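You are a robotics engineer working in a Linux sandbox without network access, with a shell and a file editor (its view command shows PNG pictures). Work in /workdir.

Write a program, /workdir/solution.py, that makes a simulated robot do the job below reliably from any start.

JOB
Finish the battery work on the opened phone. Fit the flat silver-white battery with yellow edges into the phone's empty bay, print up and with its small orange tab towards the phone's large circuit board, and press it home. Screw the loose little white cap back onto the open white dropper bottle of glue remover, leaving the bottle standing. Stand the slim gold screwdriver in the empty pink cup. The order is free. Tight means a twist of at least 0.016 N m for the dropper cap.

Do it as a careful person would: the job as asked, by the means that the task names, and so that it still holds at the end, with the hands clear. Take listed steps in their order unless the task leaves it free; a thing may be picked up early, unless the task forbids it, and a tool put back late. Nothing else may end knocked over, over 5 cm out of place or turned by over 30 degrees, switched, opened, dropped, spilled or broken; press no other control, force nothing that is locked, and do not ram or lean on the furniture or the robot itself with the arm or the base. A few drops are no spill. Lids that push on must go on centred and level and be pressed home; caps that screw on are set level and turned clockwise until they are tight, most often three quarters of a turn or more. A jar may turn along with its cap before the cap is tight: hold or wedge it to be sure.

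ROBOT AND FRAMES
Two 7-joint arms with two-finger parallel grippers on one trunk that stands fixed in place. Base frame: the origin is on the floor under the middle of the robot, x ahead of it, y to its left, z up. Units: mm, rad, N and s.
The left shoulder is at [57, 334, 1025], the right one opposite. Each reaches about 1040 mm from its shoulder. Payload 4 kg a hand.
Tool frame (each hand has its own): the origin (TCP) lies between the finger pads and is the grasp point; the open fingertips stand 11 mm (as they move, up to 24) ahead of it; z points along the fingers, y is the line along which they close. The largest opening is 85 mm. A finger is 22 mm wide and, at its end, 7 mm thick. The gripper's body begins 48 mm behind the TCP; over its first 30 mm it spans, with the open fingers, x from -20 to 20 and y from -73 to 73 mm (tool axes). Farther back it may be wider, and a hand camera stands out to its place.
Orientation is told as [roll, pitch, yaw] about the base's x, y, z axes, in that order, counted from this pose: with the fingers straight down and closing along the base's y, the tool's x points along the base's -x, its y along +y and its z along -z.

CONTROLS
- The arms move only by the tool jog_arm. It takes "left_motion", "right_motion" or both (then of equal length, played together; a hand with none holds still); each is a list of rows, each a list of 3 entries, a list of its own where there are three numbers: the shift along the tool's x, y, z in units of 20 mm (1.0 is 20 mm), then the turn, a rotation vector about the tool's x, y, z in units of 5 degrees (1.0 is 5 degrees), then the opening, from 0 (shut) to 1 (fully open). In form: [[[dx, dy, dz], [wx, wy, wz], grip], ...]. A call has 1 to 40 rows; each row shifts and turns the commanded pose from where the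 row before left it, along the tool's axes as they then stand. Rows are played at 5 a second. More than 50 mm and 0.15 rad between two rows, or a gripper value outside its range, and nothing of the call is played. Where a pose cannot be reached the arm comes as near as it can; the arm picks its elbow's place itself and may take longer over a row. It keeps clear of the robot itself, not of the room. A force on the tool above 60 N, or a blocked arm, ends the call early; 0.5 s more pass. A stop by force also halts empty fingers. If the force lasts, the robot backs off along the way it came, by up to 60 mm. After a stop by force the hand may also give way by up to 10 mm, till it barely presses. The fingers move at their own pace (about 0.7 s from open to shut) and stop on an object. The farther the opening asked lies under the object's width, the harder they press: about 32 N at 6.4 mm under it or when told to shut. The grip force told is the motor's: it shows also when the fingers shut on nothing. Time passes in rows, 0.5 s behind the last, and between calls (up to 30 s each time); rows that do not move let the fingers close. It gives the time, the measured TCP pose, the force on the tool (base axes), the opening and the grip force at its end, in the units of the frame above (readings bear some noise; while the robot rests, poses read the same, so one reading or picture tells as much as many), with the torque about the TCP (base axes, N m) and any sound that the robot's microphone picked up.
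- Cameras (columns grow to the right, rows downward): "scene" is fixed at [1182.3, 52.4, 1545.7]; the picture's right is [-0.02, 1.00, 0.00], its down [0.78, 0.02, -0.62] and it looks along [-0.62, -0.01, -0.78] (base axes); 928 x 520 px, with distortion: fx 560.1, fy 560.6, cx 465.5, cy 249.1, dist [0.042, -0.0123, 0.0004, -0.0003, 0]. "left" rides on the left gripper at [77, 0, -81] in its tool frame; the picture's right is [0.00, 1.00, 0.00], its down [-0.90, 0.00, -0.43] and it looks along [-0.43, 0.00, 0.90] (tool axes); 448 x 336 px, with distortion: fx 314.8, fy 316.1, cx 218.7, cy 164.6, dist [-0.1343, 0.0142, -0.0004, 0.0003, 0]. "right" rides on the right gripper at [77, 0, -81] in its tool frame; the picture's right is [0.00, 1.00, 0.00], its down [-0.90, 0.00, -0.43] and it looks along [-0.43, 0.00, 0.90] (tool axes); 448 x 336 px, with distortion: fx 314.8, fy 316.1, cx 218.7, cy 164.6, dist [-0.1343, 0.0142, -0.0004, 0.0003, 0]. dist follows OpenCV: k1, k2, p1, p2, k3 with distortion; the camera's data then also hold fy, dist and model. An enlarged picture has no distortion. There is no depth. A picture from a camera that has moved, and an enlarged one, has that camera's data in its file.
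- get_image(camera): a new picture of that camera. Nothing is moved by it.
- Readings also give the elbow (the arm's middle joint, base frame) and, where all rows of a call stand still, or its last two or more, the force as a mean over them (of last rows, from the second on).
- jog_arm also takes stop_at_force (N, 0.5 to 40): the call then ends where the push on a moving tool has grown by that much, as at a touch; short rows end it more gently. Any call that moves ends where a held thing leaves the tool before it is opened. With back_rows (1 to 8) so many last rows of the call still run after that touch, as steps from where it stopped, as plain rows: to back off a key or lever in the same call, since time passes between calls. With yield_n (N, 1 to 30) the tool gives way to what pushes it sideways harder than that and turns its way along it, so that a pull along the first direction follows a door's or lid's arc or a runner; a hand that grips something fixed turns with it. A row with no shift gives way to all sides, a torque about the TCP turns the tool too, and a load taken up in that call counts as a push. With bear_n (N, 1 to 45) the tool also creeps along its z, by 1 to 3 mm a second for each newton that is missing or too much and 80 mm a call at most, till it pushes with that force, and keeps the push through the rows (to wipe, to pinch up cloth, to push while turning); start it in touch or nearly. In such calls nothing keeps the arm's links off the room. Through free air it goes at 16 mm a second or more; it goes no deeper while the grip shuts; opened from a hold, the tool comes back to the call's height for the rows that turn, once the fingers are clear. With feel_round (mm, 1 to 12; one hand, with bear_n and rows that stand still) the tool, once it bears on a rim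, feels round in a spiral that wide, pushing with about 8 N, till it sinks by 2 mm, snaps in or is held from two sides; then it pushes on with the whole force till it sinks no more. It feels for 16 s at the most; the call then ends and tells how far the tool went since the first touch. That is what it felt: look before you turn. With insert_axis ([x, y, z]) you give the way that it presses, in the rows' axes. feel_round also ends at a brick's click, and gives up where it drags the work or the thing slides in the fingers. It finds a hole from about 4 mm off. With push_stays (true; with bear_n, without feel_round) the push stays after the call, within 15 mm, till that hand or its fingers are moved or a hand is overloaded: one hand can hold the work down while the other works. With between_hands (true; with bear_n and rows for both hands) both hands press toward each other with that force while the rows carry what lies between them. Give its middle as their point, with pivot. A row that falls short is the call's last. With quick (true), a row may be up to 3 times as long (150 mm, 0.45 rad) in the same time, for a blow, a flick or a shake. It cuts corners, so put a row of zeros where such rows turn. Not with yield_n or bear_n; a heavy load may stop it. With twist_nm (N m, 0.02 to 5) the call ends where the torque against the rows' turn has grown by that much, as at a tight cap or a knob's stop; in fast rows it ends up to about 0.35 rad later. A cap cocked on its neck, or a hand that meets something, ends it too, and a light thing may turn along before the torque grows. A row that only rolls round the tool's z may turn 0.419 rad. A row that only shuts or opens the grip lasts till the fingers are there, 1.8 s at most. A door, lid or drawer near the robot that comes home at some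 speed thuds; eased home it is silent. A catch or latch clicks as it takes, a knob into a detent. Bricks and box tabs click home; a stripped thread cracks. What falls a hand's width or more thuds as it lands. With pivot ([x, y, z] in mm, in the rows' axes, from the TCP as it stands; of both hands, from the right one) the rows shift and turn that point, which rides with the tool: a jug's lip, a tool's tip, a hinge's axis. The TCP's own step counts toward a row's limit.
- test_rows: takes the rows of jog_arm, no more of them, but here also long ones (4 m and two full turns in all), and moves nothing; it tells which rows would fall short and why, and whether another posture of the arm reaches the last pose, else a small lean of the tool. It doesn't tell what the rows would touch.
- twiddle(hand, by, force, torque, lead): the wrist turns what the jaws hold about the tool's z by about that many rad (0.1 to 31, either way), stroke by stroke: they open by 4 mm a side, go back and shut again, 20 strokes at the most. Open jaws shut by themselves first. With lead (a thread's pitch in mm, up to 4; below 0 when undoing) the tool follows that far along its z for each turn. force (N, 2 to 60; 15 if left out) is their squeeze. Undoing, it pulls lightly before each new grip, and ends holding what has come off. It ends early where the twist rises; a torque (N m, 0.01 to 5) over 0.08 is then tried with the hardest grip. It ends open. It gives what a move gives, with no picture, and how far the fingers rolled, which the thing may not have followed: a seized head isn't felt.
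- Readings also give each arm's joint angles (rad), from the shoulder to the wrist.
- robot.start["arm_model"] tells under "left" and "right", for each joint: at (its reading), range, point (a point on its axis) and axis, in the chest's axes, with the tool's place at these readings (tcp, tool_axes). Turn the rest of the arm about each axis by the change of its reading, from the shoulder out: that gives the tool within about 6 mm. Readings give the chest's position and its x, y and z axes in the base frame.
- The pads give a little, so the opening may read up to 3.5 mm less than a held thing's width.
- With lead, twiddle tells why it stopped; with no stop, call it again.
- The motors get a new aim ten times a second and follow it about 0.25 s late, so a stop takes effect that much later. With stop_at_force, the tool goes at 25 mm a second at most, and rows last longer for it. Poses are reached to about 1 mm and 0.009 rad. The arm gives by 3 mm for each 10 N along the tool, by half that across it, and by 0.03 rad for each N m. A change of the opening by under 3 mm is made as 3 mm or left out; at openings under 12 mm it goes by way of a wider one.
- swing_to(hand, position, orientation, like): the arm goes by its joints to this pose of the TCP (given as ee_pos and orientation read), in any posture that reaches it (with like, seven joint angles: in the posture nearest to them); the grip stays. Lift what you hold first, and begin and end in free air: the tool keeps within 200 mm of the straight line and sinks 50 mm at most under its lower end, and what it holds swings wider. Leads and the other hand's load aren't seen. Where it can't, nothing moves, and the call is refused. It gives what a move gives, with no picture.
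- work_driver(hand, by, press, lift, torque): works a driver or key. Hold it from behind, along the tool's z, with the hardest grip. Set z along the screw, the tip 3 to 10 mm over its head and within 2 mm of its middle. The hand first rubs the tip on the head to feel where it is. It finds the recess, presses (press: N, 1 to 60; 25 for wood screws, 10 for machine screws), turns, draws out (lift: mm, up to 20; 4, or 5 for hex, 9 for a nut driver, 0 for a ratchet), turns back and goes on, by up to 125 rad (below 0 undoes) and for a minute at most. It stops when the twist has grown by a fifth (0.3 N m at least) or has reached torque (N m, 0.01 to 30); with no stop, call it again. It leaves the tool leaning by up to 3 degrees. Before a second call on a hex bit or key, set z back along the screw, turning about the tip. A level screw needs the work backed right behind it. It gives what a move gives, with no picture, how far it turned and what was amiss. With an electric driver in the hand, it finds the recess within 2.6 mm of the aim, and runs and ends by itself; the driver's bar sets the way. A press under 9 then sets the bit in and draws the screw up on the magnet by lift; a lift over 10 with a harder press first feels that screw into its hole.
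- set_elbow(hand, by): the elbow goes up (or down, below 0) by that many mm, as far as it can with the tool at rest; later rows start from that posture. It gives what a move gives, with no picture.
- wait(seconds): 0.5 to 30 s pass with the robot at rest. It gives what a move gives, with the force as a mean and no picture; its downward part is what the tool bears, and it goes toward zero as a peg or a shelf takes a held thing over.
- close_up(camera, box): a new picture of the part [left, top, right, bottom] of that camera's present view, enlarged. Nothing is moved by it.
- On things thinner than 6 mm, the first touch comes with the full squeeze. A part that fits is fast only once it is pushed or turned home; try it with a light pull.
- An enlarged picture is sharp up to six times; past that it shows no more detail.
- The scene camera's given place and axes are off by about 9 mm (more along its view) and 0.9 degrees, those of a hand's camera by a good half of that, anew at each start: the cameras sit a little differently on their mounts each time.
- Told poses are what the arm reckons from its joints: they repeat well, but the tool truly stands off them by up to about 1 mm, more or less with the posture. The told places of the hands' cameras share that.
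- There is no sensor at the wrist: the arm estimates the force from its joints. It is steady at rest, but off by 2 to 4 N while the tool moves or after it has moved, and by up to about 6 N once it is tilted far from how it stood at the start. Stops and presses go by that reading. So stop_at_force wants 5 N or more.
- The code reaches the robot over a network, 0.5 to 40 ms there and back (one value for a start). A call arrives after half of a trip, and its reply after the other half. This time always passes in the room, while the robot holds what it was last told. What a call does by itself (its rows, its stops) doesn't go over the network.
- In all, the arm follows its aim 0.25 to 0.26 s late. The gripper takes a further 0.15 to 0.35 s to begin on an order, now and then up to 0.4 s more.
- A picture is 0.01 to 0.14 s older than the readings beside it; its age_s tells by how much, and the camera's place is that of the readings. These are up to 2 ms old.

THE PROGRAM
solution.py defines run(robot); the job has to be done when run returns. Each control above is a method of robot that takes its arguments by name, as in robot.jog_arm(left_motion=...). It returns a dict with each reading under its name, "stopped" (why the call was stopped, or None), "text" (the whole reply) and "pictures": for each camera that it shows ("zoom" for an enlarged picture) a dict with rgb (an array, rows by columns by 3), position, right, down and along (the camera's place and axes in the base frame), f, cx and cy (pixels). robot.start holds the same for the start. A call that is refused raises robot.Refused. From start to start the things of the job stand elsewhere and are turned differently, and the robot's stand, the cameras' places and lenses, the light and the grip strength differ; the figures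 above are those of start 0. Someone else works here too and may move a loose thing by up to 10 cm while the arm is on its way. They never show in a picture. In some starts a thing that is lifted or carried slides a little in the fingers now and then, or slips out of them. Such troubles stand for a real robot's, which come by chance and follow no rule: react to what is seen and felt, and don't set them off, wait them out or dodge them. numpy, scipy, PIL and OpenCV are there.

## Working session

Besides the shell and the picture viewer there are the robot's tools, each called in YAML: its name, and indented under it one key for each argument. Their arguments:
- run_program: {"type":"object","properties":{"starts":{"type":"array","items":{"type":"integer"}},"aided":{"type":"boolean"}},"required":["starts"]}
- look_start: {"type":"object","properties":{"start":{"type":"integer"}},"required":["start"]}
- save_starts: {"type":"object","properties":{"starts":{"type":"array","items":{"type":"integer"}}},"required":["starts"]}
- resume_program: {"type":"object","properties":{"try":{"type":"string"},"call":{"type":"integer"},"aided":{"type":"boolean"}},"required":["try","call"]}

Start 0 reads:
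clock: 0.0
left_ee_pos: [408.2, 212.4, 1087.1]
left_orientation: [-0.002, -0.002, 0.0]
left_ft_force: [0.0, 0.0, 0.0]
left_ft_torque: [0.0, 0.0, 0.0]
left_gripper_width: 85.2
left_finger_force: 0.1
left_joint angles: [-0.646, 0.518, -1.543, 1.555, 0.518, 1.569, 2.248]
left_elbow: [215.0, 460.6, 1394.0]
right_ee_pos: [422.4, -181.8, 1078.6]
right_orientation: [0.002, -0.002, 0.0]
right_ft_force: [0.0, 0.0, 0.0]
right_ft_torque: [0.0, 0.0, 0.0]
right_gripper_width: 85.2
right_finger_force: 0.1
right_joint angles: [-0.257, 0.291, -0.86, 1.517, 0.222, 1.433, 2.529]
right_elbow: [171.1, -367.1, 1429.0]
chest position: [0.1, -0.2, 1024.7]
chest axes: [[1.0, -0.0002, 0.0], [0.0002, 1.0, 0.0], [0.0, 0.0, 1.0]]
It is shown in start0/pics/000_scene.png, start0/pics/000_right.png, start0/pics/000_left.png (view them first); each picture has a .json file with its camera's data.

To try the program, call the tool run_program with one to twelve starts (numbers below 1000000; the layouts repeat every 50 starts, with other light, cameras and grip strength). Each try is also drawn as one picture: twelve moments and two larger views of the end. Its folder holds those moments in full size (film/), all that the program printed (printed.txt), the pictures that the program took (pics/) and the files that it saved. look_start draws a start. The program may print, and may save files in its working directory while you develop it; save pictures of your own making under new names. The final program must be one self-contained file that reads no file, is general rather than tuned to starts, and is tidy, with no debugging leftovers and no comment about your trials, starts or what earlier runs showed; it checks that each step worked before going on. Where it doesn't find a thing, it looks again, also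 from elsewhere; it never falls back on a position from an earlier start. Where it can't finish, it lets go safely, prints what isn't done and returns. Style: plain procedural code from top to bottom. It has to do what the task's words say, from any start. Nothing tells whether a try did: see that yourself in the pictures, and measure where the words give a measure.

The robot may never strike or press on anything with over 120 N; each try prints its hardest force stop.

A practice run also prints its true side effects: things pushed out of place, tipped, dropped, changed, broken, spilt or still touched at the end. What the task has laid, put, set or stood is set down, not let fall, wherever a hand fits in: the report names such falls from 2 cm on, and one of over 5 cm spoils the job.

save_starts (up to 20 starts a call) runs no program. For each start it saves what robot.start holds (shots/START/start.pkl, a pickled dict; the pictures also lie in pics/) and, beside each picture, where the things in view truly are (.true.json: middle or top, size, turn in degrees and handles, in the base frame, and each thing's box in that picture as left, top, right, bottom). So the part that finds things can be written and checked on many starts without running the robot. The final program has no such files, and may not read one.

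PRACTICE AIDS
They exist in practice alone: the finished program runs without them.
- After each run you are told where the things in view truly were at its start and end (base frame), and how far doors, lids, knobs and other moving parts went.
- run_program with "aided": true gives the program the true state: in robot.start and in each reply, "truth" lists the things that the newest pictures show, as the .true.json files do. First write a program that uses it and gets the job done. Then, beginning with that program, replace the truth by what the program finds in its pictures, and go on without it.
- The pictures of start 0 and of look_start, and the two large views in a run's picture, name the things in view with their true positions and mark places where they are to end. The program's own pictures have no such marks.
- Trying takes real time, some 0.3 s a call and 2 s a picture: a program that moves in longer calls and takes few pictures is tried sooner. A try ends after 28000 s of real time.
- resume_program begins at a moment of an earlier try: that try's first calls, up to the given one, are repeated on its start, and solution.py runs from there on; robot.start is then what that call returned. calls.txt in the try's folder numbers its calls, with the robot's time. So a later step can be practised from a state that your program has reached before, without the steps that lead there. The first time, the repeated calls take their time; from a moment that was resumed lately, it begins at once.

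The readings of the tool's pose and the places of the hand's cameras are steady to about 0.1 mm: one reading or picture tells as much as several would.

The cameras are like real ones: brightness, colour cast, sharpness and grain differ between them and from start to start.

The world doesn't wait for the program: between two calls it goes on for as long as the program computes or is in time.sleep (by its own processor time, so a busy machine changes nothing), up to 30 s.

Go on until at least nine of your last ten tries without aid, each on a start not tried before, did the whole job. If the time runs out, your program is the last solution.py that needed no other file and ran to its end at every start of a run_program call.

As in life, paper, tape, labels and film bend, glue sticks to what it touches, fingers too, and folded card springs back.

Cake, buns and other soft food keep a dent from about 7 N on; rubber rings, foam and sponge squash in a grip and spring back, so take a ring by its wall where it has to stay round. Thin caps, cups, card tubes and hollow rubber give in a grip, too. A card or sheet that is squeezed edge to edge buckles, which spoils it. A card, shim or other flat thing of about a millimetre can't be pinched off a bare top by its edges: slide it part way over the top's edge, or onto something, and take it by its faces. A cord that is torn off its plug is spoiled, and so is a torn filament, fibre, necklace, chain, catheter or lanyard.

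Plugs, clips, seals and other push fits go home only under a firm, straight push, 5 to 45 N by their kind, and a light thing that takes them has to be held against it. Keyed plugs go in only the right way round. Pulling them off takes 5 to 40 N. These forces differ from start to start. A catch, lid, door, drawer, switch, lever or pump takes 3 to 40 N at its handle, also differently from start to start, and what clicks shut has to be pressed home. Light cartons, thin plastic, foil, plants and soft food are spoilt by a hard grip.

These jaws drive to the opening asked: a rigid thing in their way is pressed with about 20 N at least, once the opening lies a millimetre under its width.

```bash
cd /workdir; ls -laR . | head -50; cat start0/pics/*.json; nproc; free -g; python3 -c "import cv2, scipy, numpy; print(cv2.__version__, scipy.__version__, numpy.__version__)"; pip list 2>/dev/null
```

```text
.:
total 16
drwxr-xr-x  4 agent agent 4096 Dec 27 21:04 .
drwxr-xr-x 22 root  root  4096 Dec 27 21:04 ..
drwxr-xr-x  2 agent agent 4096 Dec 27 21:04 pics
drwxr-xr-x  3 agent agent 4096 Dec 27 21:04 start0

./pics:
total 8
drwxr-xr-x 2 agent agent 4096 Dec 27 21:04 .
drwxr-xr-x 4 agent agent 4096 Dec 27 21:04 ..

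./start0:
total 12
drwxr-xr-x 3 agent agent 4096 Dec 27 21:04 .
drwxr-xr-x 4 agent agent 4096 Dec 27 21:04 ..
drwxr-xr-x 2 agent agent 4096 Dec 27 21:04 pics

./start0/pics:
total 1064
drwxr-xr-x 2 agent agent   4096 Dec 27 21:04 .
drwxr-xr-x 3 agent agent   4096 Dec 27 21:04 ..
-rw-r--r-- 1 agent agent    270 Jan  1  1970 000_left.json
-rw-r--r-- 1 agent agent 186024 Jan  1  1970 000_left.png
-rw-r--r-- 1 agent agent    270 Jan  1  1970 000_right.json
-rw-r--r-- 1 agent agent 179484 Jan  1  1970 000_right.png
-rw-r--r-- 1 agent agent    273 Jan  1  1970 000_scene.json
-rw-r--r-- 1 agent agent 699419 Jan  1  1970 000_scene.png
{"position": [331.3, 211.5, 1168.8], "right": [-0.0017, 1.0, -0.0008], "down": [0.9024, 0.0018, 0.4308], "along": [0.4308, 0.0, -0.9024], "f": 314.8, "cx": 218.7, "cy": 164.6, "fy": 316.1, "dist": [-0.1343, 0.0142, -0.0004, 0.0003, 0], "model": "radial", "age_s": 0.032}{"position": [344.9, -182.8, 1160.7], "right": [-0.0007, 1.0, 0.0019], "down": [0.9028, -0.0001, 0.43], "along": [0.43, 0.0021, -0.9028], "f": 314.8, "cx": 218.7, "cy": 164.6, "fy": 316.1, "dist": [-0.1343, 0.0142, -0.0004, 0.0003, 0], "model": "radial", "age_s": 0.024}{"position": [1182.3, 52.4, 1545.7], "right": [-0.0204, 0.9998, 0.0], "down": [0.7812, 0.0159, -0.624], "along": [-0.6239, -0.0127, -0.7814], "f": 560.1, "cx": 465.5, "cy": 249.1, "fy": 560.6, "dist": [0.042, -0.0123, 0.0004, -0.0003, 0], "model": "radial", "age_s": 0.046}2
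               total        used        free      shared  buff/cache   available
Mem:               3           0           3           0           0           3
Swap:              0           0           0
4.12.0 1.16.1 2.3.5
```

View /workdir/start0/pics/000_scene.png

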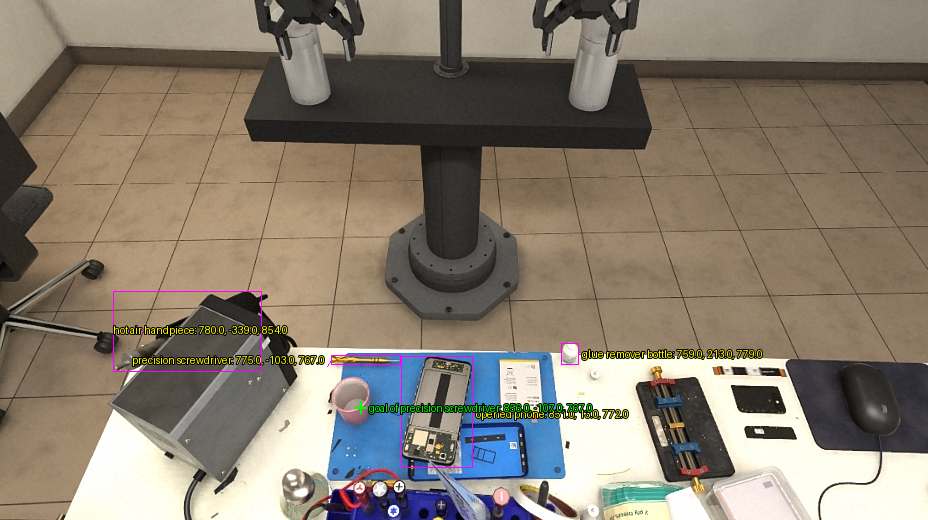

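View /workdir/start0/pics/000_right.png

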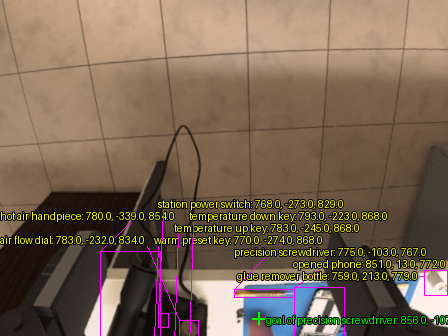

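View /workdir/start0/pics/000_left.png

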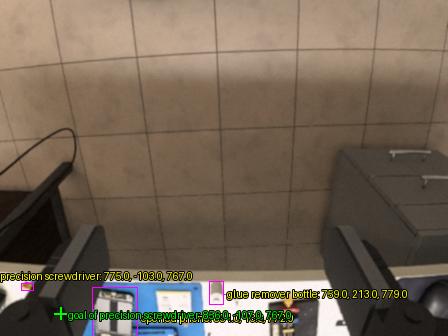

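save_starts:
  starts: [0,1,2,3,4,5,6,7,8,9,10,11,12,13,14,15,16,17,18,19]

```text
shots/0: start.pkl, pics/000_scene.true.json, pics/000_right.true.json, pics/000_left.true.json
shots/1: start.pkl, pics/000_scene.true.json, pics/000_right.true.json, pics/000_left.true.json
shots/2: start.pkl, pics/000_scene.true.json, pics/000_right.true.json, pics/000_left.true.json
shots/3: start.pkl, pics/000_scene.true.json, pics/000_right.true.json, pics/000_left.true.json
shots/4: start.pkl, pics/000_scene.true.json, pics/000_right.true.json, pics/000_left.true.json
shots/5: start.pkl, pics/000_scene.true.json, pics/000_right.true.json, pics/000_left.true.json
shots/6: start.pkl, pics/000_scene.true.json, pics/000_right.true.json, pics/000_left.true.json
shots/7: start.pkl, pics/000_scene.true.json, pics/000_right.true.json, pics/000_left.true.json
shots/8: start.pkl, pics/000_scene.true.json, pics/000_right.true.json, pics/000_left.true.json
shots/9: start.pkl, pics/000_scene.true.json, pics/000_right.true.json, pics/000_left.true.json
shots/10: start.pkl, pics/000_scene.true.json, pics/000_right.true.json, pics/000_left.true.json
shots/11: start.pkl, pics/000_scene.true.json, pics/000_right.true.json, pics/000_left.true.json
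shots/12: start.pkl, pics/000_scene.true.json, pics/000_right.true.json, pics/000_left.true.json
shots/13: start.pkl, pics/000_scene.true.json, pics/000_right.true.json, pics/000_left.true.json
shots/14: start.pkl, pics/000_scene.true.json, pics/000_right.true.json, pics/000_left.true.json
shots/15: start.pkl, pics/000_scene.true.json, pics/000_right.true.json, pics/000_left.true.json
shots/16: start.pkl, pics/000_scene.true.json, pics/000_right.true.json, pics/000_left.true.json
shots/17: start.pkl, pics/000_scene.true.json, pics/000_right.true.json, pics/000_left.true.json
shots/18: start.pkl, pics/000_scene.true.json, pics/000_right.true.json, pics/000_left.true.json
shots/19: start.pkl, pics/000_scene.true.json, pics/000_right.true.json, pics/000_left.true.json
```

```bash
cd /workdir; ls shots/0 shots/0/pics; cat shots/0/pics/000_scene.true.json; echo; cat shots/1/pics/000_scene.true.json; python3 -c "
import pickle
s=pickle.load(open('shots/0/start.pkl','rb'))
for k,v in s.items():
    if k=='pictures':
        for c,p in v.items(): print(c,{a:(b if a!='rgb' else b.shape) for a,b in p.items()})
    else: print(k,v)
"
```

```text
shots/0:
pics
start.pkl

shots/0/pics:
000_left.json
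000_left.png
000_left.true.json
000_right.json
000_right.png
000_right.true.json
000_scene.json
000_scene.png
000_scene.true.json
{"time_s": 0.0, "things": [{"name": "opened phone", "centre": [851.0, 13.0, 772.0], "size": [75.0, 162.0, 7.0], "yaw": -99.0, "tilt": 4, "foot_top_z": [763.0, 781.0], "box": [401, 356, 472, 467]}, {"name": "glue remover bottle", "centre": [759.0, 213.0, 779.0], "size": [23.0, 23.0, 38.0], "yaw": 88.0, "tilt": 0, "foot_top_z": [760.0, 798.0], "box": [561, 343, 578, 364]}, {"name": "precision screwdriver", "centre": [775.0, -103.0, 767.0], "size": [12.0, 12.0, 106.0], "yaw": 0.0, "tilt": 90, "foot_top_z": [760.0, 775.0], "box": [331, 355, 400, 364]}, {"name": "cup", "top": [856.0, -107.0, 767.0], "size": [27.0, 27.0], "yaw": 150.0}, {"name": "warm preset key", "centre": [770.0, -274.0, 868.0], "handles": [[769.0, -273.0, 868.0]], "moves": "slides", "axis": [0.91, -0.41, 0.0], "now": -0.0, "shut_open": [0.0, 2.0]}, {"name": "temperature up key", "centre": [783.0, -245.0, 868.0], "handles": [[782.0, -244.0, 868.0]], "moves": "slides", "axis": [0.91, -0.41, 0.0], "now": -0.0, "shut_open": [0.0, 2.0]}, {"name": "temperature down key", "centre": [793.0, -223.0, 868.0], "handles": [[792.0, -222.0, 868.0]], "moves": "slides", "axis": [0.91, -0.41, 0.0], "now": -0.0, "shut_open": [0.0, 2.0]}, {"name": "hot air handpiece", "centre": [780.0, -339.0, 854.0], "size": [45.0, 45.0, 234.0], "yaw": -108.0, "tilt": 57, "foot_top_z": [769.0, 939.0], "box": [113, 291, 261, 371]}, {"name": "station power switch", "centre": [768.0, -273.0, 829.0], "handles": [[768.0, -273.0, 829.0]], "moves": "turns", "axis": [0.41, 0.91, 0.0], "pivot": [770.0, -274.0, 828.0], "now": 12.0, "shut_open": [-12.0, 12.0]}, {"name": "air flow dial", "centre": [783.0, -232.0, 834.0], "handles":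 [[782.0, -231.0, 834.0]], "moves": "turns", "axis": [0.91, -0.41, 0.0], "pivot": [789.0, -234.0, 834.0], "now": 120.0, "shut_open": [0.0, 240.0]}]}
{"time_s": 0.0, "things": [{"name": "opened phone", "centre": [851.0, -37.0, 772.0], "size": [75.0, 162.0, 7.0], "yaw": -99.0, "tilt": 4, "foot_top_z": [763.0, 781.0], "box": [471, 344, 585, 446]}, {"name": "glue remover bottle", "centre": [864.0, 225.0, 779.0], "size": [23.0, 23.0, 38.0], "yaw": 62.0, "tilt": 0, "foot_top_z": [760.0, 798.0], "box": [603, 262, 620, 283]}, {"name": "precision screwdriver", "centre": [775.0, -153.0, 767.0], "size": [12.0, 12.0, 106.0], "yaw": 0.0, "tilt": 90, "foot_top_z": [760.0, 775.0], "box": [412, 399, 460, 464]}, {"name": "cup", "top": [825.0, -160.0, 767.0], "size": [27.0, 27.0], "yaw": -90.0}, {"name": "temperature down key", "centre": [793.0, -273.0, 868.0], "handles": [[792.0, -272.0, 868.0]], "moves": "slides", "axis": [0.91, -0.41, 0.0], "now": -0.0, "shut_open": [0.0, 2.0]}, {"name": "temperature up key", "centre": [783.0, -295.0, 868.0], "handles": [[782.0, -294.0, 868.0]], "moves": "slides", "axis": [0.91, -0.41, 0.0], "now": -0.0, "shut_open": [0.0, 2.0]}, {"name": "air flow dial", "centre": [783.0, -282.0, 834.0], "handles": [[782.0, -281.0, 834.0]], "moves": "turns", "axis": [0.91, -0.41, 0.0], "pivot": [789.0, -284.0, 834.0], "now": 120.0, "shut_open": [0.0, 240.0]}, {"name": "hot air handpiece", "centre": [780.0, -389.0, 854.0], "size": [45.0, 45.0, 234.0], "yaw": -108.0, "tilt": 57, "foot_top_z": [769.0, 939.0], "box": [272, 501, 314, 523]}, {"name": "pen cup", "centre": [825.0, -160.0, 793.0], "size": [51.0, 50.0, 60.0], "yaw": -90.0, "tilt": 0, "foot_top_z": [763.0, 823.0], "box": [445, 421, 485, 470]}, {"name": "charging port board", "centre": [782.0, -26.0, 768.0], "size":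 [48.0, 14.0, 2.0], "yaw": -99.0, "tilt": 4, "foot_top_z": [766.0, 770.0], "box": [476, 349, 504, 376]}, {"name": "glue wad", "centre": [831.0, -194.0, 763.0], "size": [16.0, 30.0, 8.0], "yaw": -91.0, "tilt": 7, "foot_top_z": [757.0, 769.0], "box": [447, 469, 465, 488]}, {"name": "near clamp screw", "centre": [786.0, 293.0, 772.0], "handles": [[783.0, 293.0, 772.0]], "moves": "turns", "axis": [0.99, 0.13, 0.0], "pivot": [798.0, 295.0, 772.0], "now": -0.0, "shut_open": [-3240.0, 3240.0], "box": [582, 222, 594, 232]}, {"name": "hot air station", "centre": [838.0, -351.0, 843.0], "size": [153.0, 196.0, 167.0], "yaw": -114.0, "tilt": 0, "foot_top_z": [760.0, 927.0], "box": [315, 471, 428, 523]}, {"name": "volume key", "centre": [858.0, -100.0, 764.0], "size": [14.0, 7.0, 2.0], "yaw": -90.0, "tilt": 0, "foot_top_z": [763.0, 765.0], "box": [504, 428, 512, 435]}, {"name": "dropper cap", "centre": [790.0, 200.0, 770.0], "size": [14.0, 13.0, 21.0], "yaw": -90.0, "tilt": 0, "foot_top_z": [760.0, 781.0], "box": [560, 260, 568, 271]}, {"name": "earthing lead", "centre": [744.0, -350.0, 701.0], "corners": [[768.0, -315.0, 726.0], [750.0, -318.0, 684.0], [731.0, -386.0, 666.0], [738.0, -389.0, 691.0]], "top_z": 776.0}]}stopped None
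text clock: 0.0
left_ee_pos: [408.2, 212.4, 1087.1]
left_orientation: [-0.002, -0.002, 0.0]
left_ft_force: [0.0, 0.0, 0.0]
left_ft_torque: [0.0, 0.0, 0.0]
left_gripper_width: 85.2
left_finger_force: 0.1
left_joint angles: [-0.646, 0.518, -1.543, 1.555, 0.518, 1.569, 2.248]
left_elbow: [215.0, 460.6, 1394.0]
right_ee_pos: [422.4, -181.8, 1078.6]
right_orientation: [0.002, -0.002, 0.0]
right_ft_force: [0.0, 0.0, 0.0]
right_ft_torque: [0.0, 0.0, 0.0]
right_gripper_width: 85.2
right_finger_force: 0.1
right_joint angles: [-0.257, 0.291, -0.86, 1.517, 0.222, 1.433, 2.529]
right_elbow: [171.1, -367.1, 1429.0]
chest position: [0.1, -0.2, 1024.7]
chest axes: [[1.0, -0.0002, 0.0], [0.0002, 1.0, 0.0], [0.0, 0.0, 1.0]]
clock 0.0
left_ee_pos [408.2, 212.4, 1087.1]
left_orientation [-0.002, -0.002, 0.0]
left_ft_force [0.0, 0.0, 0.0]
left_ft_torque [0.0, 0.0, 0.0]
left_gripper_width 85.2
left_finger_force 0.1
left_joint angles [-0.646, 0.518, -1.543, 1.555, 0.518, 1.569, 2.248]
left_elbow [215.0, 460.6, 1394.0]
right_ee_pos [422.4, -181.8, 1078.6]
right_orientation [0.002, -0.002, 0.0]
right_ft_force [0.0, 0.0, 0.0]
right_ft_torque [0.0, 0.0, 0.0]
right_gripper_width 85.2
right_finger_force 0.1
right_joint angles [-0.257, 0.291, -0.86, 1.517, 0.222, 1.433, 2.529]
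right_elbow [171.1, -367.1, 1429.0]
chest position [0.1, -0.2, 1024.7]
chest axes [[1.0, -0.0002, 0.0], [0.0002, 1.0, 0.0], [0.0, 0.0, 1.0]]
scene {'position': array([1182.3,   52.4, 1545.7]), 'right': array([-0.0204,  0.9998,  0.    ]), 'down': array([ 0.7812,  0.0159, -0.624 ]), 'along': array([-0.6239, -0.0127, -0.7814]), 'f': 560.1, 'cx': 465.5, 'cy': 249.1, 'fy': 560.6, 'dist': array([ 0.042 , -0.0123,  0.0004, -0.0003,  0.    ]), 'model': 'radial', 'age_s': 0.046, 'rgb': (520, 928, 3)}
right {'position': array([ 344.9, -182.8, 1160.7]), 'right': array([-7.0e-04,  1.0e+00,  1.9e-03]), 'down': array([ 9.028e-01, -1.000e-04,  4.300e-01]), 'along': array([ 0.43  ,  0.0021, -0.9028]), 'f': 314.8, 'cx': 218.7, 'cy': 164.6, 'fy': 316.1, 'dist': array([-0.1343,  0.0142, -0.0004,  0.0003,  0.    ]), 'model': 'radial', 'age_s': 0.024, 'rgb': (336, 448, 3)}
left {'position': array([ 331.3,  211.5, 1168.8]), 'right': array([-1.7e-03,  1.0e+00, -8.0e-04]), 'down': array([0.9024, 0.0018, 0.4308]), 'along': array([ 0.4308,  0.    , -0.9024]), 'f': 314.8, 'cx': 218.7, 'cy': 164.6, 'fy': 316.1, 'dist': array([-0.1343,  0.0142, -0.0004,  0.0003,  0.    ]), 'model': 'radial', 'age_s': 0.032, 'rgb': (336, 448, 3)}
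arm_model {'left': {'at': [-0.64595, 0.51784, -1.54252, 1.55474, 0.51854, 1.5687, 2.24868], 'range': [[-3.05433, 3.05433], [-2.19911, 2.19911], [-3.05433, 3.05433], [0.03491, 2.53073], [-3.05433, 3.05433], [-2.04204, 2.04204], [-3.05433, 3.05433]], 'point': [[60.0, 330.0, -128.4], [56.8, 334.3, 0.0], [136.1, 402.1, 182.8], [214.9, 461.3, 368.8], [341.4, 295.5, 371.9], [407.8, 212.9, 371.9], [408.0, 212.7, 204.5]], 'axis': [[0.0, 0.0, -1.0], [-0.602, 0.7985, 0.0], [0.3953, 0.298, 0.8689], [0.6766, 0.5454, -0.4948], [0.6276, -0.7785, 0.0], [0.7785, 0.6276, 0.0009], [0.002, -0.0011, -1.0]], 'slides': [False, False, False, False, False, False, False], 'tcp': [408.2, 212.5, 62.4], 'tool_axes': [[-1.0, -0.0006, -0.002], [-0.0006, 1.0, -0.0011], [0.002, -0.0011, -1.0]]}, 'right': {'at': [-0.25639, 0.29217, -0.86045, 1.51599, 0.22183, 1.43344, 2.52863], 'range': [[-3.05433, 3.05433], [-2.19911, 2.19911], [-3.05433, 3.05433], [0.03491, 2.53073], [-3.05433, 3.05433], [-2.04204, 2.04204], [-3.05433, 3.05433]], 'point': [[60.0, -330.0, -128.4], [58.6, -335.2, 0.0], [115.6, -356.7, 201.5], [170.9, -366.9, 404.3], [336.3, -242.9, 377.6], [422.1, -182.4, 363.3], [422.2, -182.0, 195.8]], 'axis': [[0.0, 0.0, 1.0], [0.2537, 0.9673, 0.0], [-0.2787, 0.0731, -0.9576], [-0.5368, 0.8149, 0.2184], [-0.8104, -0.5701, 0.1351], [-0.5753, 0.8179, 0.0004], [-0.0014, -0.0014, 1.0]], 'slides': [False, False, False, False, False, False, False], 'tcp': [422.4, -181.8, 53.8], 'tool_axes': [[-1.0, 0.0, -0.0014], [0.0, 1.0, 0.0014], [0.0014, 0.0014, -1.0]]}}
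```

save_starts:
  starts: [20,21,22,23,24,25,26,27,28,29,30,31,32,33,34,35,36,37,38,39]

```text
shots/20: start.pkl, pics/000_scene.true.json, pics/000_right.true.json, pics/000_left.true.json
shots/21: start.pkl, pics/000_scene.true.json, pics/000_right.true.json, pics/000_left.true.json
shots/22: start.pkl, pics/000_scene.true.json, pics/000_right.true.json, pics/000_left.true.json
shots/23: start.pkl, pics/000_scene.true.json, pics/000_right.true.json, pics/000_left.true.json
shots/24: start.pkl, pics/000_scene.true.json, pics/000_right.true.json, pics/000_left.true.json
shots/25: start.pkl, pics/000_scene.true.json, pics/000_right.true.json, pics/000_left.true.json
shots/26: start.pkl, pics/000_scene.true.json, pics/000_right.true.json, pics/000_left.true.json
shots/27: start.pkl, pics/000_scene.true.json, pics/000_right.true.json, pics/000_left.true.json
shots/28: start.pkl, pics/000_scene.true.json, pics/000_right.true.json, pics/000_left.true.json
shots/29: start.pkl, pics/000_scene.true.json, pics/000_right.true.json, pics/000_left.true.json
shots/30: start.pkl, pics/000_scene.true.json, pics/000_right.true.json, pics/000_left.true.json
shots/31: start.pkl, pics/000_scene.true.json, pics/000_right.true.json, pics/000_left.true.json
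shots/32: start.pkl, pics/000_scene.true.json, pics/000_right.true.json, pics/000_left.true.json
shots/33: start.pkl, pics/000_scene.true.json, pics/000_right.true.json, pics/000_left.true.json
shots/34: start.pkl, pics/000_scene.true.json, pics/000_right.true.json, pics/000_left.true.json
shots/35: start.pkl, pics/000_scene.true.json, pics/000_right.true.json, pics/000_left.true.json
shots/36: start.pkl, pics/000_scene.true.json, pics/000_right.true.json, pics/000_left.true.json
shots/37: start.pkl, pics/000_scene.true.json, pics/000_right.true.json, pics/000_left.true.json
shots/38: start.pkl, pics/000_scene.true.json, pics/000_right.true.json, pics/000_left.true.json
shots/39: start.pkl, pics/000_scene.true.json, pics/000_right.true.json, pics/000_left.true.json
```

```bash
cd /workdir; mkdir -p tmp; cat > tmp/mont.py <<'E'
import cv2,numpy as np,sys
def mont(fs,out,cols,scale=1.0):
    ims=[]
    for f in fs:
        im=cv2.imread(f) if isinstance(f,str) else f
        if scale!=1: im=cv2.resize(im,None,fx=scale,fy=scale,interpolation=cv2.INTER_AREA if scale<1 else cv2.INTER_CUBIC)
        ims.append(im)
    H=max(i.shape[0] for i in ims);W=max(i.shape[1] for i in ims)
    rows=(len(ims)+cols-1)//cols
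    M=np.zeros((rows*H,cols*W,3),np.uint8)
    for k,i in enumerate(ims):
        M[k//cols*H:k//cols*H+i.shape[0],k%cols*W:k%cols*W+i.shape[1]]=i
    cv2.imwrite(out,M)
if __name__=='__main__':
    mont(sys.argv[4:],sys.argv[1],int(sys.argv[2]),float(sys.argv[3]))
E
python3 tmp/mont.py tmp/m1.png 2 1 shots/{1,2,3,4,5,6}/pics/000_scene.png
python3 - <<'E'
import json,pickle,numpy as np
for s in range(20):
    t=json.load(open(f'/workdir/shots/{s}/pics/000_scene.true.json'))['things']
    p=pickle.load(open(f'/workdir/shots/{s}/start.pkl','rb'))
    print(s,p['scene']['position'],p['scene']['along'],p['scene']['f'],p['scene']['rgb'].shape, p['chest position'])
    for x in t:
        if any(k in x['name'] for k in['phone','bottle','screwdriver','cup','cap','batt']): print('    ',x['name'],x.get('centre',x.get('top')),x.get('size'),x.get('yaw'),x.get('tilt'))
E
```

```text
Traceback (most recent call last):
  File "<stdin>", line 5, in <module>
KeyError: 'scene'
```

```bash
cd /workdir; python3 - <<'E'
import json,pickle,numpy as np
for s in range(40):
    t=json.load(open(f'/workdir/shots/{s}/pics/000_scene.true.json'))['things']
    p=pickle.load(open(f'/workdir/shots/{s}/start.pkl','rb'))
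    c=p['pictures']['scene']
    print(s,c['position'],c['along'],c['f'],c['rgb'].shape, p['chest position'],p['left_ee_pos'])
    print('    ','; '.join(f"{x['name'].split()[-1]} {[int(v) for v in x.get('centre',x.get('top'))]} y{x.get('yaw'):.0f}" for x in t if any(k in x['name'] for k in['opened phone','remover bottle','precision screwdriver','pen cup','dropper cap','batt'])))
E
```

```text
0 [1182.3   52.4 1545.7] [-0.6239 -0.0127 -0.7814] 560.1 (520, 928, 3) [0.1, -0.2, 1024.7] [408.2, 212.4, 1087.1]
     phone [851, 13, 772] y-99; bottle [759, 213, 779] y88; screwdriver [775, -103, 767] y0
1 [ 966.1 -364.  1561.4] [-0.3366  0.4927 -0.8025] 563.8 (520, 928, 3) [-0.1, -0.3, 1024.7] [470.7, 271.9, 1041.6]
     phone [851, -37, 772] y-99; bottle [864, 225, 779] y62; screwdriver [775, -153, 767] y0; cup [825, -160, 793] y-90; cap [790, 200, 770] y-90
2 [1214.1  -56.8 1535.7] [-0.6073  0.0721 -0.7912] 531.6 (520, 928, 3) [0.1, -0.0, 1024.8] [503.2, 206.9, 1032.5]
     phone [901, -87, 772] y-99; bottle [944, 150, 779] y-49; screwdriver [825, -203, 767] y0; cap [840, 150, 770] y-90
3 [1216.9 -396.1 1472.6] [-0.5958  0.4333 -0.6762] 540.9 (520, 928, 3) [-0.1, 0.1, 1025.0] [413.3, 201.0, 1083.3]
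     phone [901, -87, 772] y-99; bottle [909, 174, 779] y43; screwdriver [825, -203, 767] y0
4 [1063.4 -454.5 1390.7] [-0.492   0.5811 -0.6483] 594.2 (520, 928, 3) [-0.1, 0.1, 1024.8] [440.3, 131.9, 1066.3]
     phone [851, -37, 772] y-99; bottle [848, 195, 779] y31; screwdriver [775, -153, 767] y0; cup [825, -160, 793] y-90
5 [1122.1  540.9 1320. ] [-0.555  -0.6083 -0.5674] 591.6 (520, 928, 3) [0.2, 0.1, 1024.7] [499.5, 214.2, 1008.0]
     phone [851, 13, 772] y-99; bottle [894, 240, 779] y-173; screwdriver [775, -103, 767] y0; cap [790, 250, 770] y-90; battery [817, 135, 765] y-90
6 [1114.1  -87.7 1568.8] [-0.5758  0.0978 -0.8117] 585.1 (520, 928, 3) [0.0, -0.1, 1024.9] [419.3, 188.6, 1067.4]
     phone [801, -37, 772] y-99; bottle [791, 182, 779] y77; screwdriver [725, -153, 767] y0; cup [775, -160, 793] y-90
7 [1113.1 -342.8 1496. ] [-0.4612  0.44   -0.7706] 610.6 (520, 928, 3) [-0.0, -0.1, 1025.0] [495.2, 224.4, 984.7]
     phone [901, -37, 772] y-99; bottle [912, 230, 779] y74; screwdriver [825, -153, 767] y0; cap [840, 200, 770] y-90; battery [867, 85, 765] y-90
8 [ 778.9  580.1 1558.3] [-0.1319 -0.6533 -0.7455] 621.4 (520, 928, 3) [0.1, -0.0, 1024.9] [532.9, 294.8, 996.8]
     phone [851, 13, 772] y-99; bottle [852, 223, 779] y-36; screwdriver [775, -103, 767] y0; cap [790, 250, 770] y-90; battery [817, 135, 765] y-90
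9 [ 955.3  602.3 1392. ] [-0.3686 -0.6971 -0.615 ] 594.4 (520, 928, 3) [0.0, -0.1, 1024.7] [489.7, 235.2, 989.2]
     phone [851, -37, 772] y-99; bottle [838, 231, 779] y102; screwdriver [775, -153, 767] y0; cap [790, 200, 770] y-90; battery [817, 85, 765] y-90
10 [1072.7 -444.6 1455.8] [-0.4501  0.5375 -0.7131] 594.1 (520, 928, 3) [-0.0, -0.1, 1024.9] [439.9, 131.9, 1042.1]
     phone [851, -87, 772] y-99; bottle [890, 164, 779] y-164; screwdriver [775, -203, 767] y0; cup [825, -210, 793] y-90; battery [817, 35, 765] y-90; cap [790, 150, 770] y-90
11 [ 816.7  572.1 1499. ] [-0.1794 -0.6212 -0.7629] 587.6 (520, 928, 3) [-0.1, -0.1, 1024.8] [528.0, 263.9, 1021.1]
     phone [851, 13, 772] y-99; bottle [845, 280, 779] y-139; screwdriver [775, -103, 767] y0; cap [790, 250, 770] y-90; battery [817, 135, 765] y-90
12 [ 710.6 -569.6 1415.1] [-0.0414  0.7736 -0.6323] 641.9 (520, 928, 3) [0.1, -0.2, 1024.8] [461.7, 286.4, 1043.7]
     phone [851, 13, 772] y-99; bottle [864, 275, 779] y-116; screwdriver [775, -103, 767] y0; cup [825, -110, 793] y-90
13 [ 853.1  523.6 1449.6] [-0.2582 -0.6962 -0.6698] 630.9 (520, 928, 3) [-0.1, 0.0, 1024.8] [522.5, 148.8, 1020.7]
     phone [801, -37, 772] y-99; bottle [762, 157, 779] y-104; screwdriver [725, -153, 767] y0; cap [740, 200, 770] y-90; battery [767, 85, 765] y-90
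14 [1183.9 -304.5 1446.4] [-0.583   0.4046 -0.7046] 596.8 (520, 928, 3) [0.1, 0.1, 1025.0] [486.0, 243.8, 1026.6]
     phone [851, -37, 772] y-99; bottle [885, 179, 779] y130; screwdriver [775, -153, 767] y0; cap [790, 200, 770] y-90; cup [862, -160, 793] y4
15 [ 853.   624.6 1406. ] [-0.2247 -0.7278 -0.6479] 647.3 (520, 928, 3) [0.0, 0.2, 1024.8] [489.6, 235.8, 1024.3]
     phone [901, -37, 772] y-99; bottle [888, 213, 779] y-121; screwdriver [825, -153, 767] y0; cap [840, 200, 770] y-90
16 [1081.3 -233.3 1518.2] [-0.5103  0.2581 -0.8203] 634.3 (520, 928, 3) [-0.1, 0.0, 1024.7] [521.8, 151.9, 987.7]
     phone [801, -87, 772] y-99; bottle [722, 185, 779] y3; screwdriver [725, -203, 767] y0; cap [740, 150, 770] y-90; battery [767, 35, 765] y-90
17 [1116.   422.1 1384.2] [-0.557  -0.5548 -0.618 ] 629.4 (520, 928, 3) [0.1, -0.1, 1024.7] [516.5, 168.7, 1027.2]
     phone [851, -87, 772] y-99; bottle [826, 169, 779] y43; screwdriver [775, -203, 767] y0; cap [790, 150, 770] y-90; battery [817, 35, 765] y-90; cup [825, -210, 793] y-90
18 [ 989.2  637.9 1391.4] [-0.3424 -0.7143 -0.6104] 612.6 (520, 928, 3) [0.2, -0.1, 1024.8] [510.8, 185.2, 1050.0]
     phone [901, 13, 772] y-99; bottle [897, 242, 779] y21; screwdriver [825, -103, 767] y0; cap [840, 250, 770] y-90
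19 [ 690.6  548.7 1496.7] [-0.0197 -0.6893 -0.7242] 695.4 (520, 928, 3) [0.1, -0.2, 1024.8] [478.0, 258.4, 1044.2]
     phone [851, -37, 772] y-99; bottle [888, 180, 779] y92; screwdriver [775, -153, 767] y0; cap [790, 200, 770] y-90
20 [ 781.3 -405.5 1483.4] [-0.178   0.6038 -0.777 ] 600.6 (520, 928, 3) [-0.2, -0.1, 1024.7] [494.9, 224.6, 1054.9]
     phone [801, 13, 772] y-99; bottle [806, 261, 779] y105; screwdriver [725, -103, 767] y0; cup [775, -110, 793] y-90
21 [1102.2 -230.2 1509.7] [-0.5541  0.3073 -0.7737] 587.7 (520, 928, 3) [-0.0, -0.0, 1024.8] [497.7, 218.4, 1059.6]
     phone [801, -37, 772] y-99; bottle [725, 233, 779] y-14; screwdriver [725, -153, 767] y0; cup [775, -160, 793] y-90; cap [740, 200, 770] y-90
22 [1254.7 -244.4 1495.7] [-0.629   0.2941 -0.7197] 564.6 (520, 928, 3) [0.1, 0.1, 1024.7] [492.3, 229.6, 1069.3]
     phone [901, -37, 772] y-99; bottle [890, 204, 779] y-114; screwdriver [825, -153, 767] y0
23 [1350.8  120.9 1293.6] [-0.8262 -0.15   -0.543 ] 713.6 (520, 928, 3) [0.0, 0.0, 1024.8] [512.7, 181.4, 988.4]
     phone [851, -37, 772] y-99; bottle [888, 170, 779] y-156; screwdriver [775, -153, 767] y0; cap [790, 200, 770] y-90; cup [825, -160, 793] y-90; battery [817, 85, 765] y-90
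24 [ 958.3  578.  1395.9] [-0.3931 -0.6807 -0.6181] 713.6 (520, 928, 3) [-0.0, -0.0, 1024.6] [486.6, 242.0, 1026.6]
     phone [851, -37, 772] y-99; bottle [779, 165, 779] y-165; screwdriver [775, -153, 767] y0; cup [825, -160, 793] y-90; cap [790, 200, 770] y-90
25 [1032.4 -428.2 1535.9] [-0.422   0.4548 -0.7843] 642.2 (520, 928, 3) [-0.1, 0.0, 1024.7] [507.9, 195.8, 994.8]
     phone [851, -87, 772] y-99; bottle [885, 175, 779] y97; screwdriver [775, -203, 767] y0; cap [790, 150, 770] y-90; battery [817, 35, 765] y-90; cup [825, -210, 793] y-90
26 [1083.  -388.1 1461. ] [-0.5318  0.4764 -0.7002] 633.0 (520, 928, 3) [0.1, 0.0, 1024.9] [470.8, 270.8, 1021.1]
     phone [801, -37, 772] y-99; bottle [843, 215, 779] y84; screwdriver [725, -153, 767] y0; cap [740, 200, 770] y-90; cup [775, -160, 793] y-90
27 [ 994.1 -330.1 1529. ] [-0.3811  0.4274 -0.8198] 593.7 (520, 928, 3) [-0.1, 0.0, 1024.8] [554.8, 291.3, 979.5]
     phone [851, -37, 772] y-99; bottle [855, 234, 779] y177; screwdriver [775, -153, 767] y0; cap [790, 200, 770] y-90; battery [817, 85, 765] y-90
28 [1220.2 -195.1 1450.8] [-0.627   0.2579 -0.735 ] 639.4 (520, 928, 3) [-0.0, -0.1, 1024.8] [518.4, 164.2, 1009.1]
     phone [851, -37, 772] y-99; bottle [842, 198, 779] y46; screwdriver [775, -153, 767] y0; cap [790, 200, 770] y-90; battery [817, 85, 765] y-90
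29 [1134.3  451.6 1312.2] [-0.535  -0.6158 -0.5783] 667.9 (520, 928, 3) [0.1, 0.1, 1024.8] [524.9, 140.8, 1001.0]
     phone [901, -87, 772] y-99; bottle [915, 124, 779] y9; screwdriver [825, -203, 767] y0; cap [840, 150, 770] y-90; battery [867, 35, 765] y-90; cup [875, -210, 793] y-90
30 [ 803.  -546.9 1474.9] [-0.1976  0.6655 -0.7198] 628.4 (520, 928, 3) [-0.2, -0.2, 1024.9] [438.0, 140.0, 1078.8]
     phone [851, -37, 772] y-99; bottle [858, 188, 779] y-127; screwdriver [775, -153, 767] y0; cup [825, -160, 793] y-90
31 [ 959.   434.8 1544.5] [-0.3814 -0.5075 -0.7726] 662.2 (520, 928, 3) [-0.1, -0.1, 1024.9] [488.7, 237.4, 1051.6]
     phone [851, -87, 772] y-99; bottle [862, 132, 779] y-125; screwdriver [775, -203, 767] y0; cup [833, -201, 793] y88
32 [1031.4  513.6 1330.1] [-0.5018 -0.6227 -0.6004] 651.9 (520, 928, 3) [-0.1, 0.2, 1024.9] [504.3, 201.4, 1032.0]
     phone [801, -37, 772] y-99; bottle [820, 200, 779] y-90; screwdriver [725, -153, 767] y0; cup [797, -150, 793] y71; cap [740, 200, 770] y-90
33 [1021.   340.1 1548.6] [-0.4378 -0.3996 -0.8054] 581.0 (520, 928, 3) [-0.2, -0.2, 1024.7] [492.8, 229.5, 985.9]
     phone [851, -37, 772] y-99; bottle [842, 208, 779] y-52; screwdriver [775, -153, 767] y0; cap [790, 200, 770] y-90; battery [817, 85, 765] y-90
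34 [1218.2  284.4 1471.8] [-0.5874 -0.3116 -0.7469] 611.1 (520, 928, 3) [0.1, -0.2, 1024.7] [539.6, 242.2, 992.1]
     phone [901, -37, 772] y-99; bottle [937, 203, 779] y65; screwdriver [825, -153, 767] y0; cap [840, 200, 770] y-90; battery [867, 85, 765] y-90; cup [885, -146, 793] y139
35 [1331.1  542.7 1685.3] [-0.579  -0.4809 -0.6584] 713.6 (520, 928, 3) [-0.1, 0.0, 1024.9] [517.4, 166.3, 1036.4]
     phone [851, -87, 772] y-99; bottle [762, 204, 779] y120; screwdriver [775, -203, 767] y0; cap [790, 150, 770] y-90; battery [817, 35, 765] y-90
36 [1375.4 -116.6 1877.2] [-0.5544  0.1173 -0.8239] 713.6 (520, 928, 3) [0.0, -0.0, 1024.8] [481.9, 250.1, 1054.8]
     phone [901, 13, 772] y-99; bottle [844, 207, 779] y24; screwdriver [825, -103, 767] y0
37 [1246.3 -219.6 1439.7] [-0.671   0.259  -0.6948] 617.9 (520, 928, 3) [0.1, 0.1, 1024.7] [508.6, 190.9, 1046.8]
     phone [851, -37, 772] y-99; bottle [821, 197, 779] y93; screwdriver [775, -153, 767] y0; cap [790, 200, 770] y-90; battery [817, 85, 765] y-90; cup [855, -150, 793] y-144
38 [1125.7  439.5 1326.8] [-0.6247 -0.5519 -0.5524] 713.5 (520, 928, 3) [0.0, 0.1, 1024.8] [426.9, 170.9, 1069.6]
     phone [801, -87, 772] y-99; bottle [791, 146, 779] y11; screwdriver [725, -203, 767] y0; cup [775, -210, 793] y-90
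39 [1167.  -348.8 1555.7] [-0.5458  0.3368 -0.7672] 549.3 (520, 928, 3) [-0.0, 0.1, 1024.8] [444.2, 119.7, 1075.7]
     phone [901, -87, 772] y-99; bottle [905, 121, 779] y118; screwdriver [825, -203, 767] y0; cup [875, -210, 793] y-90
```

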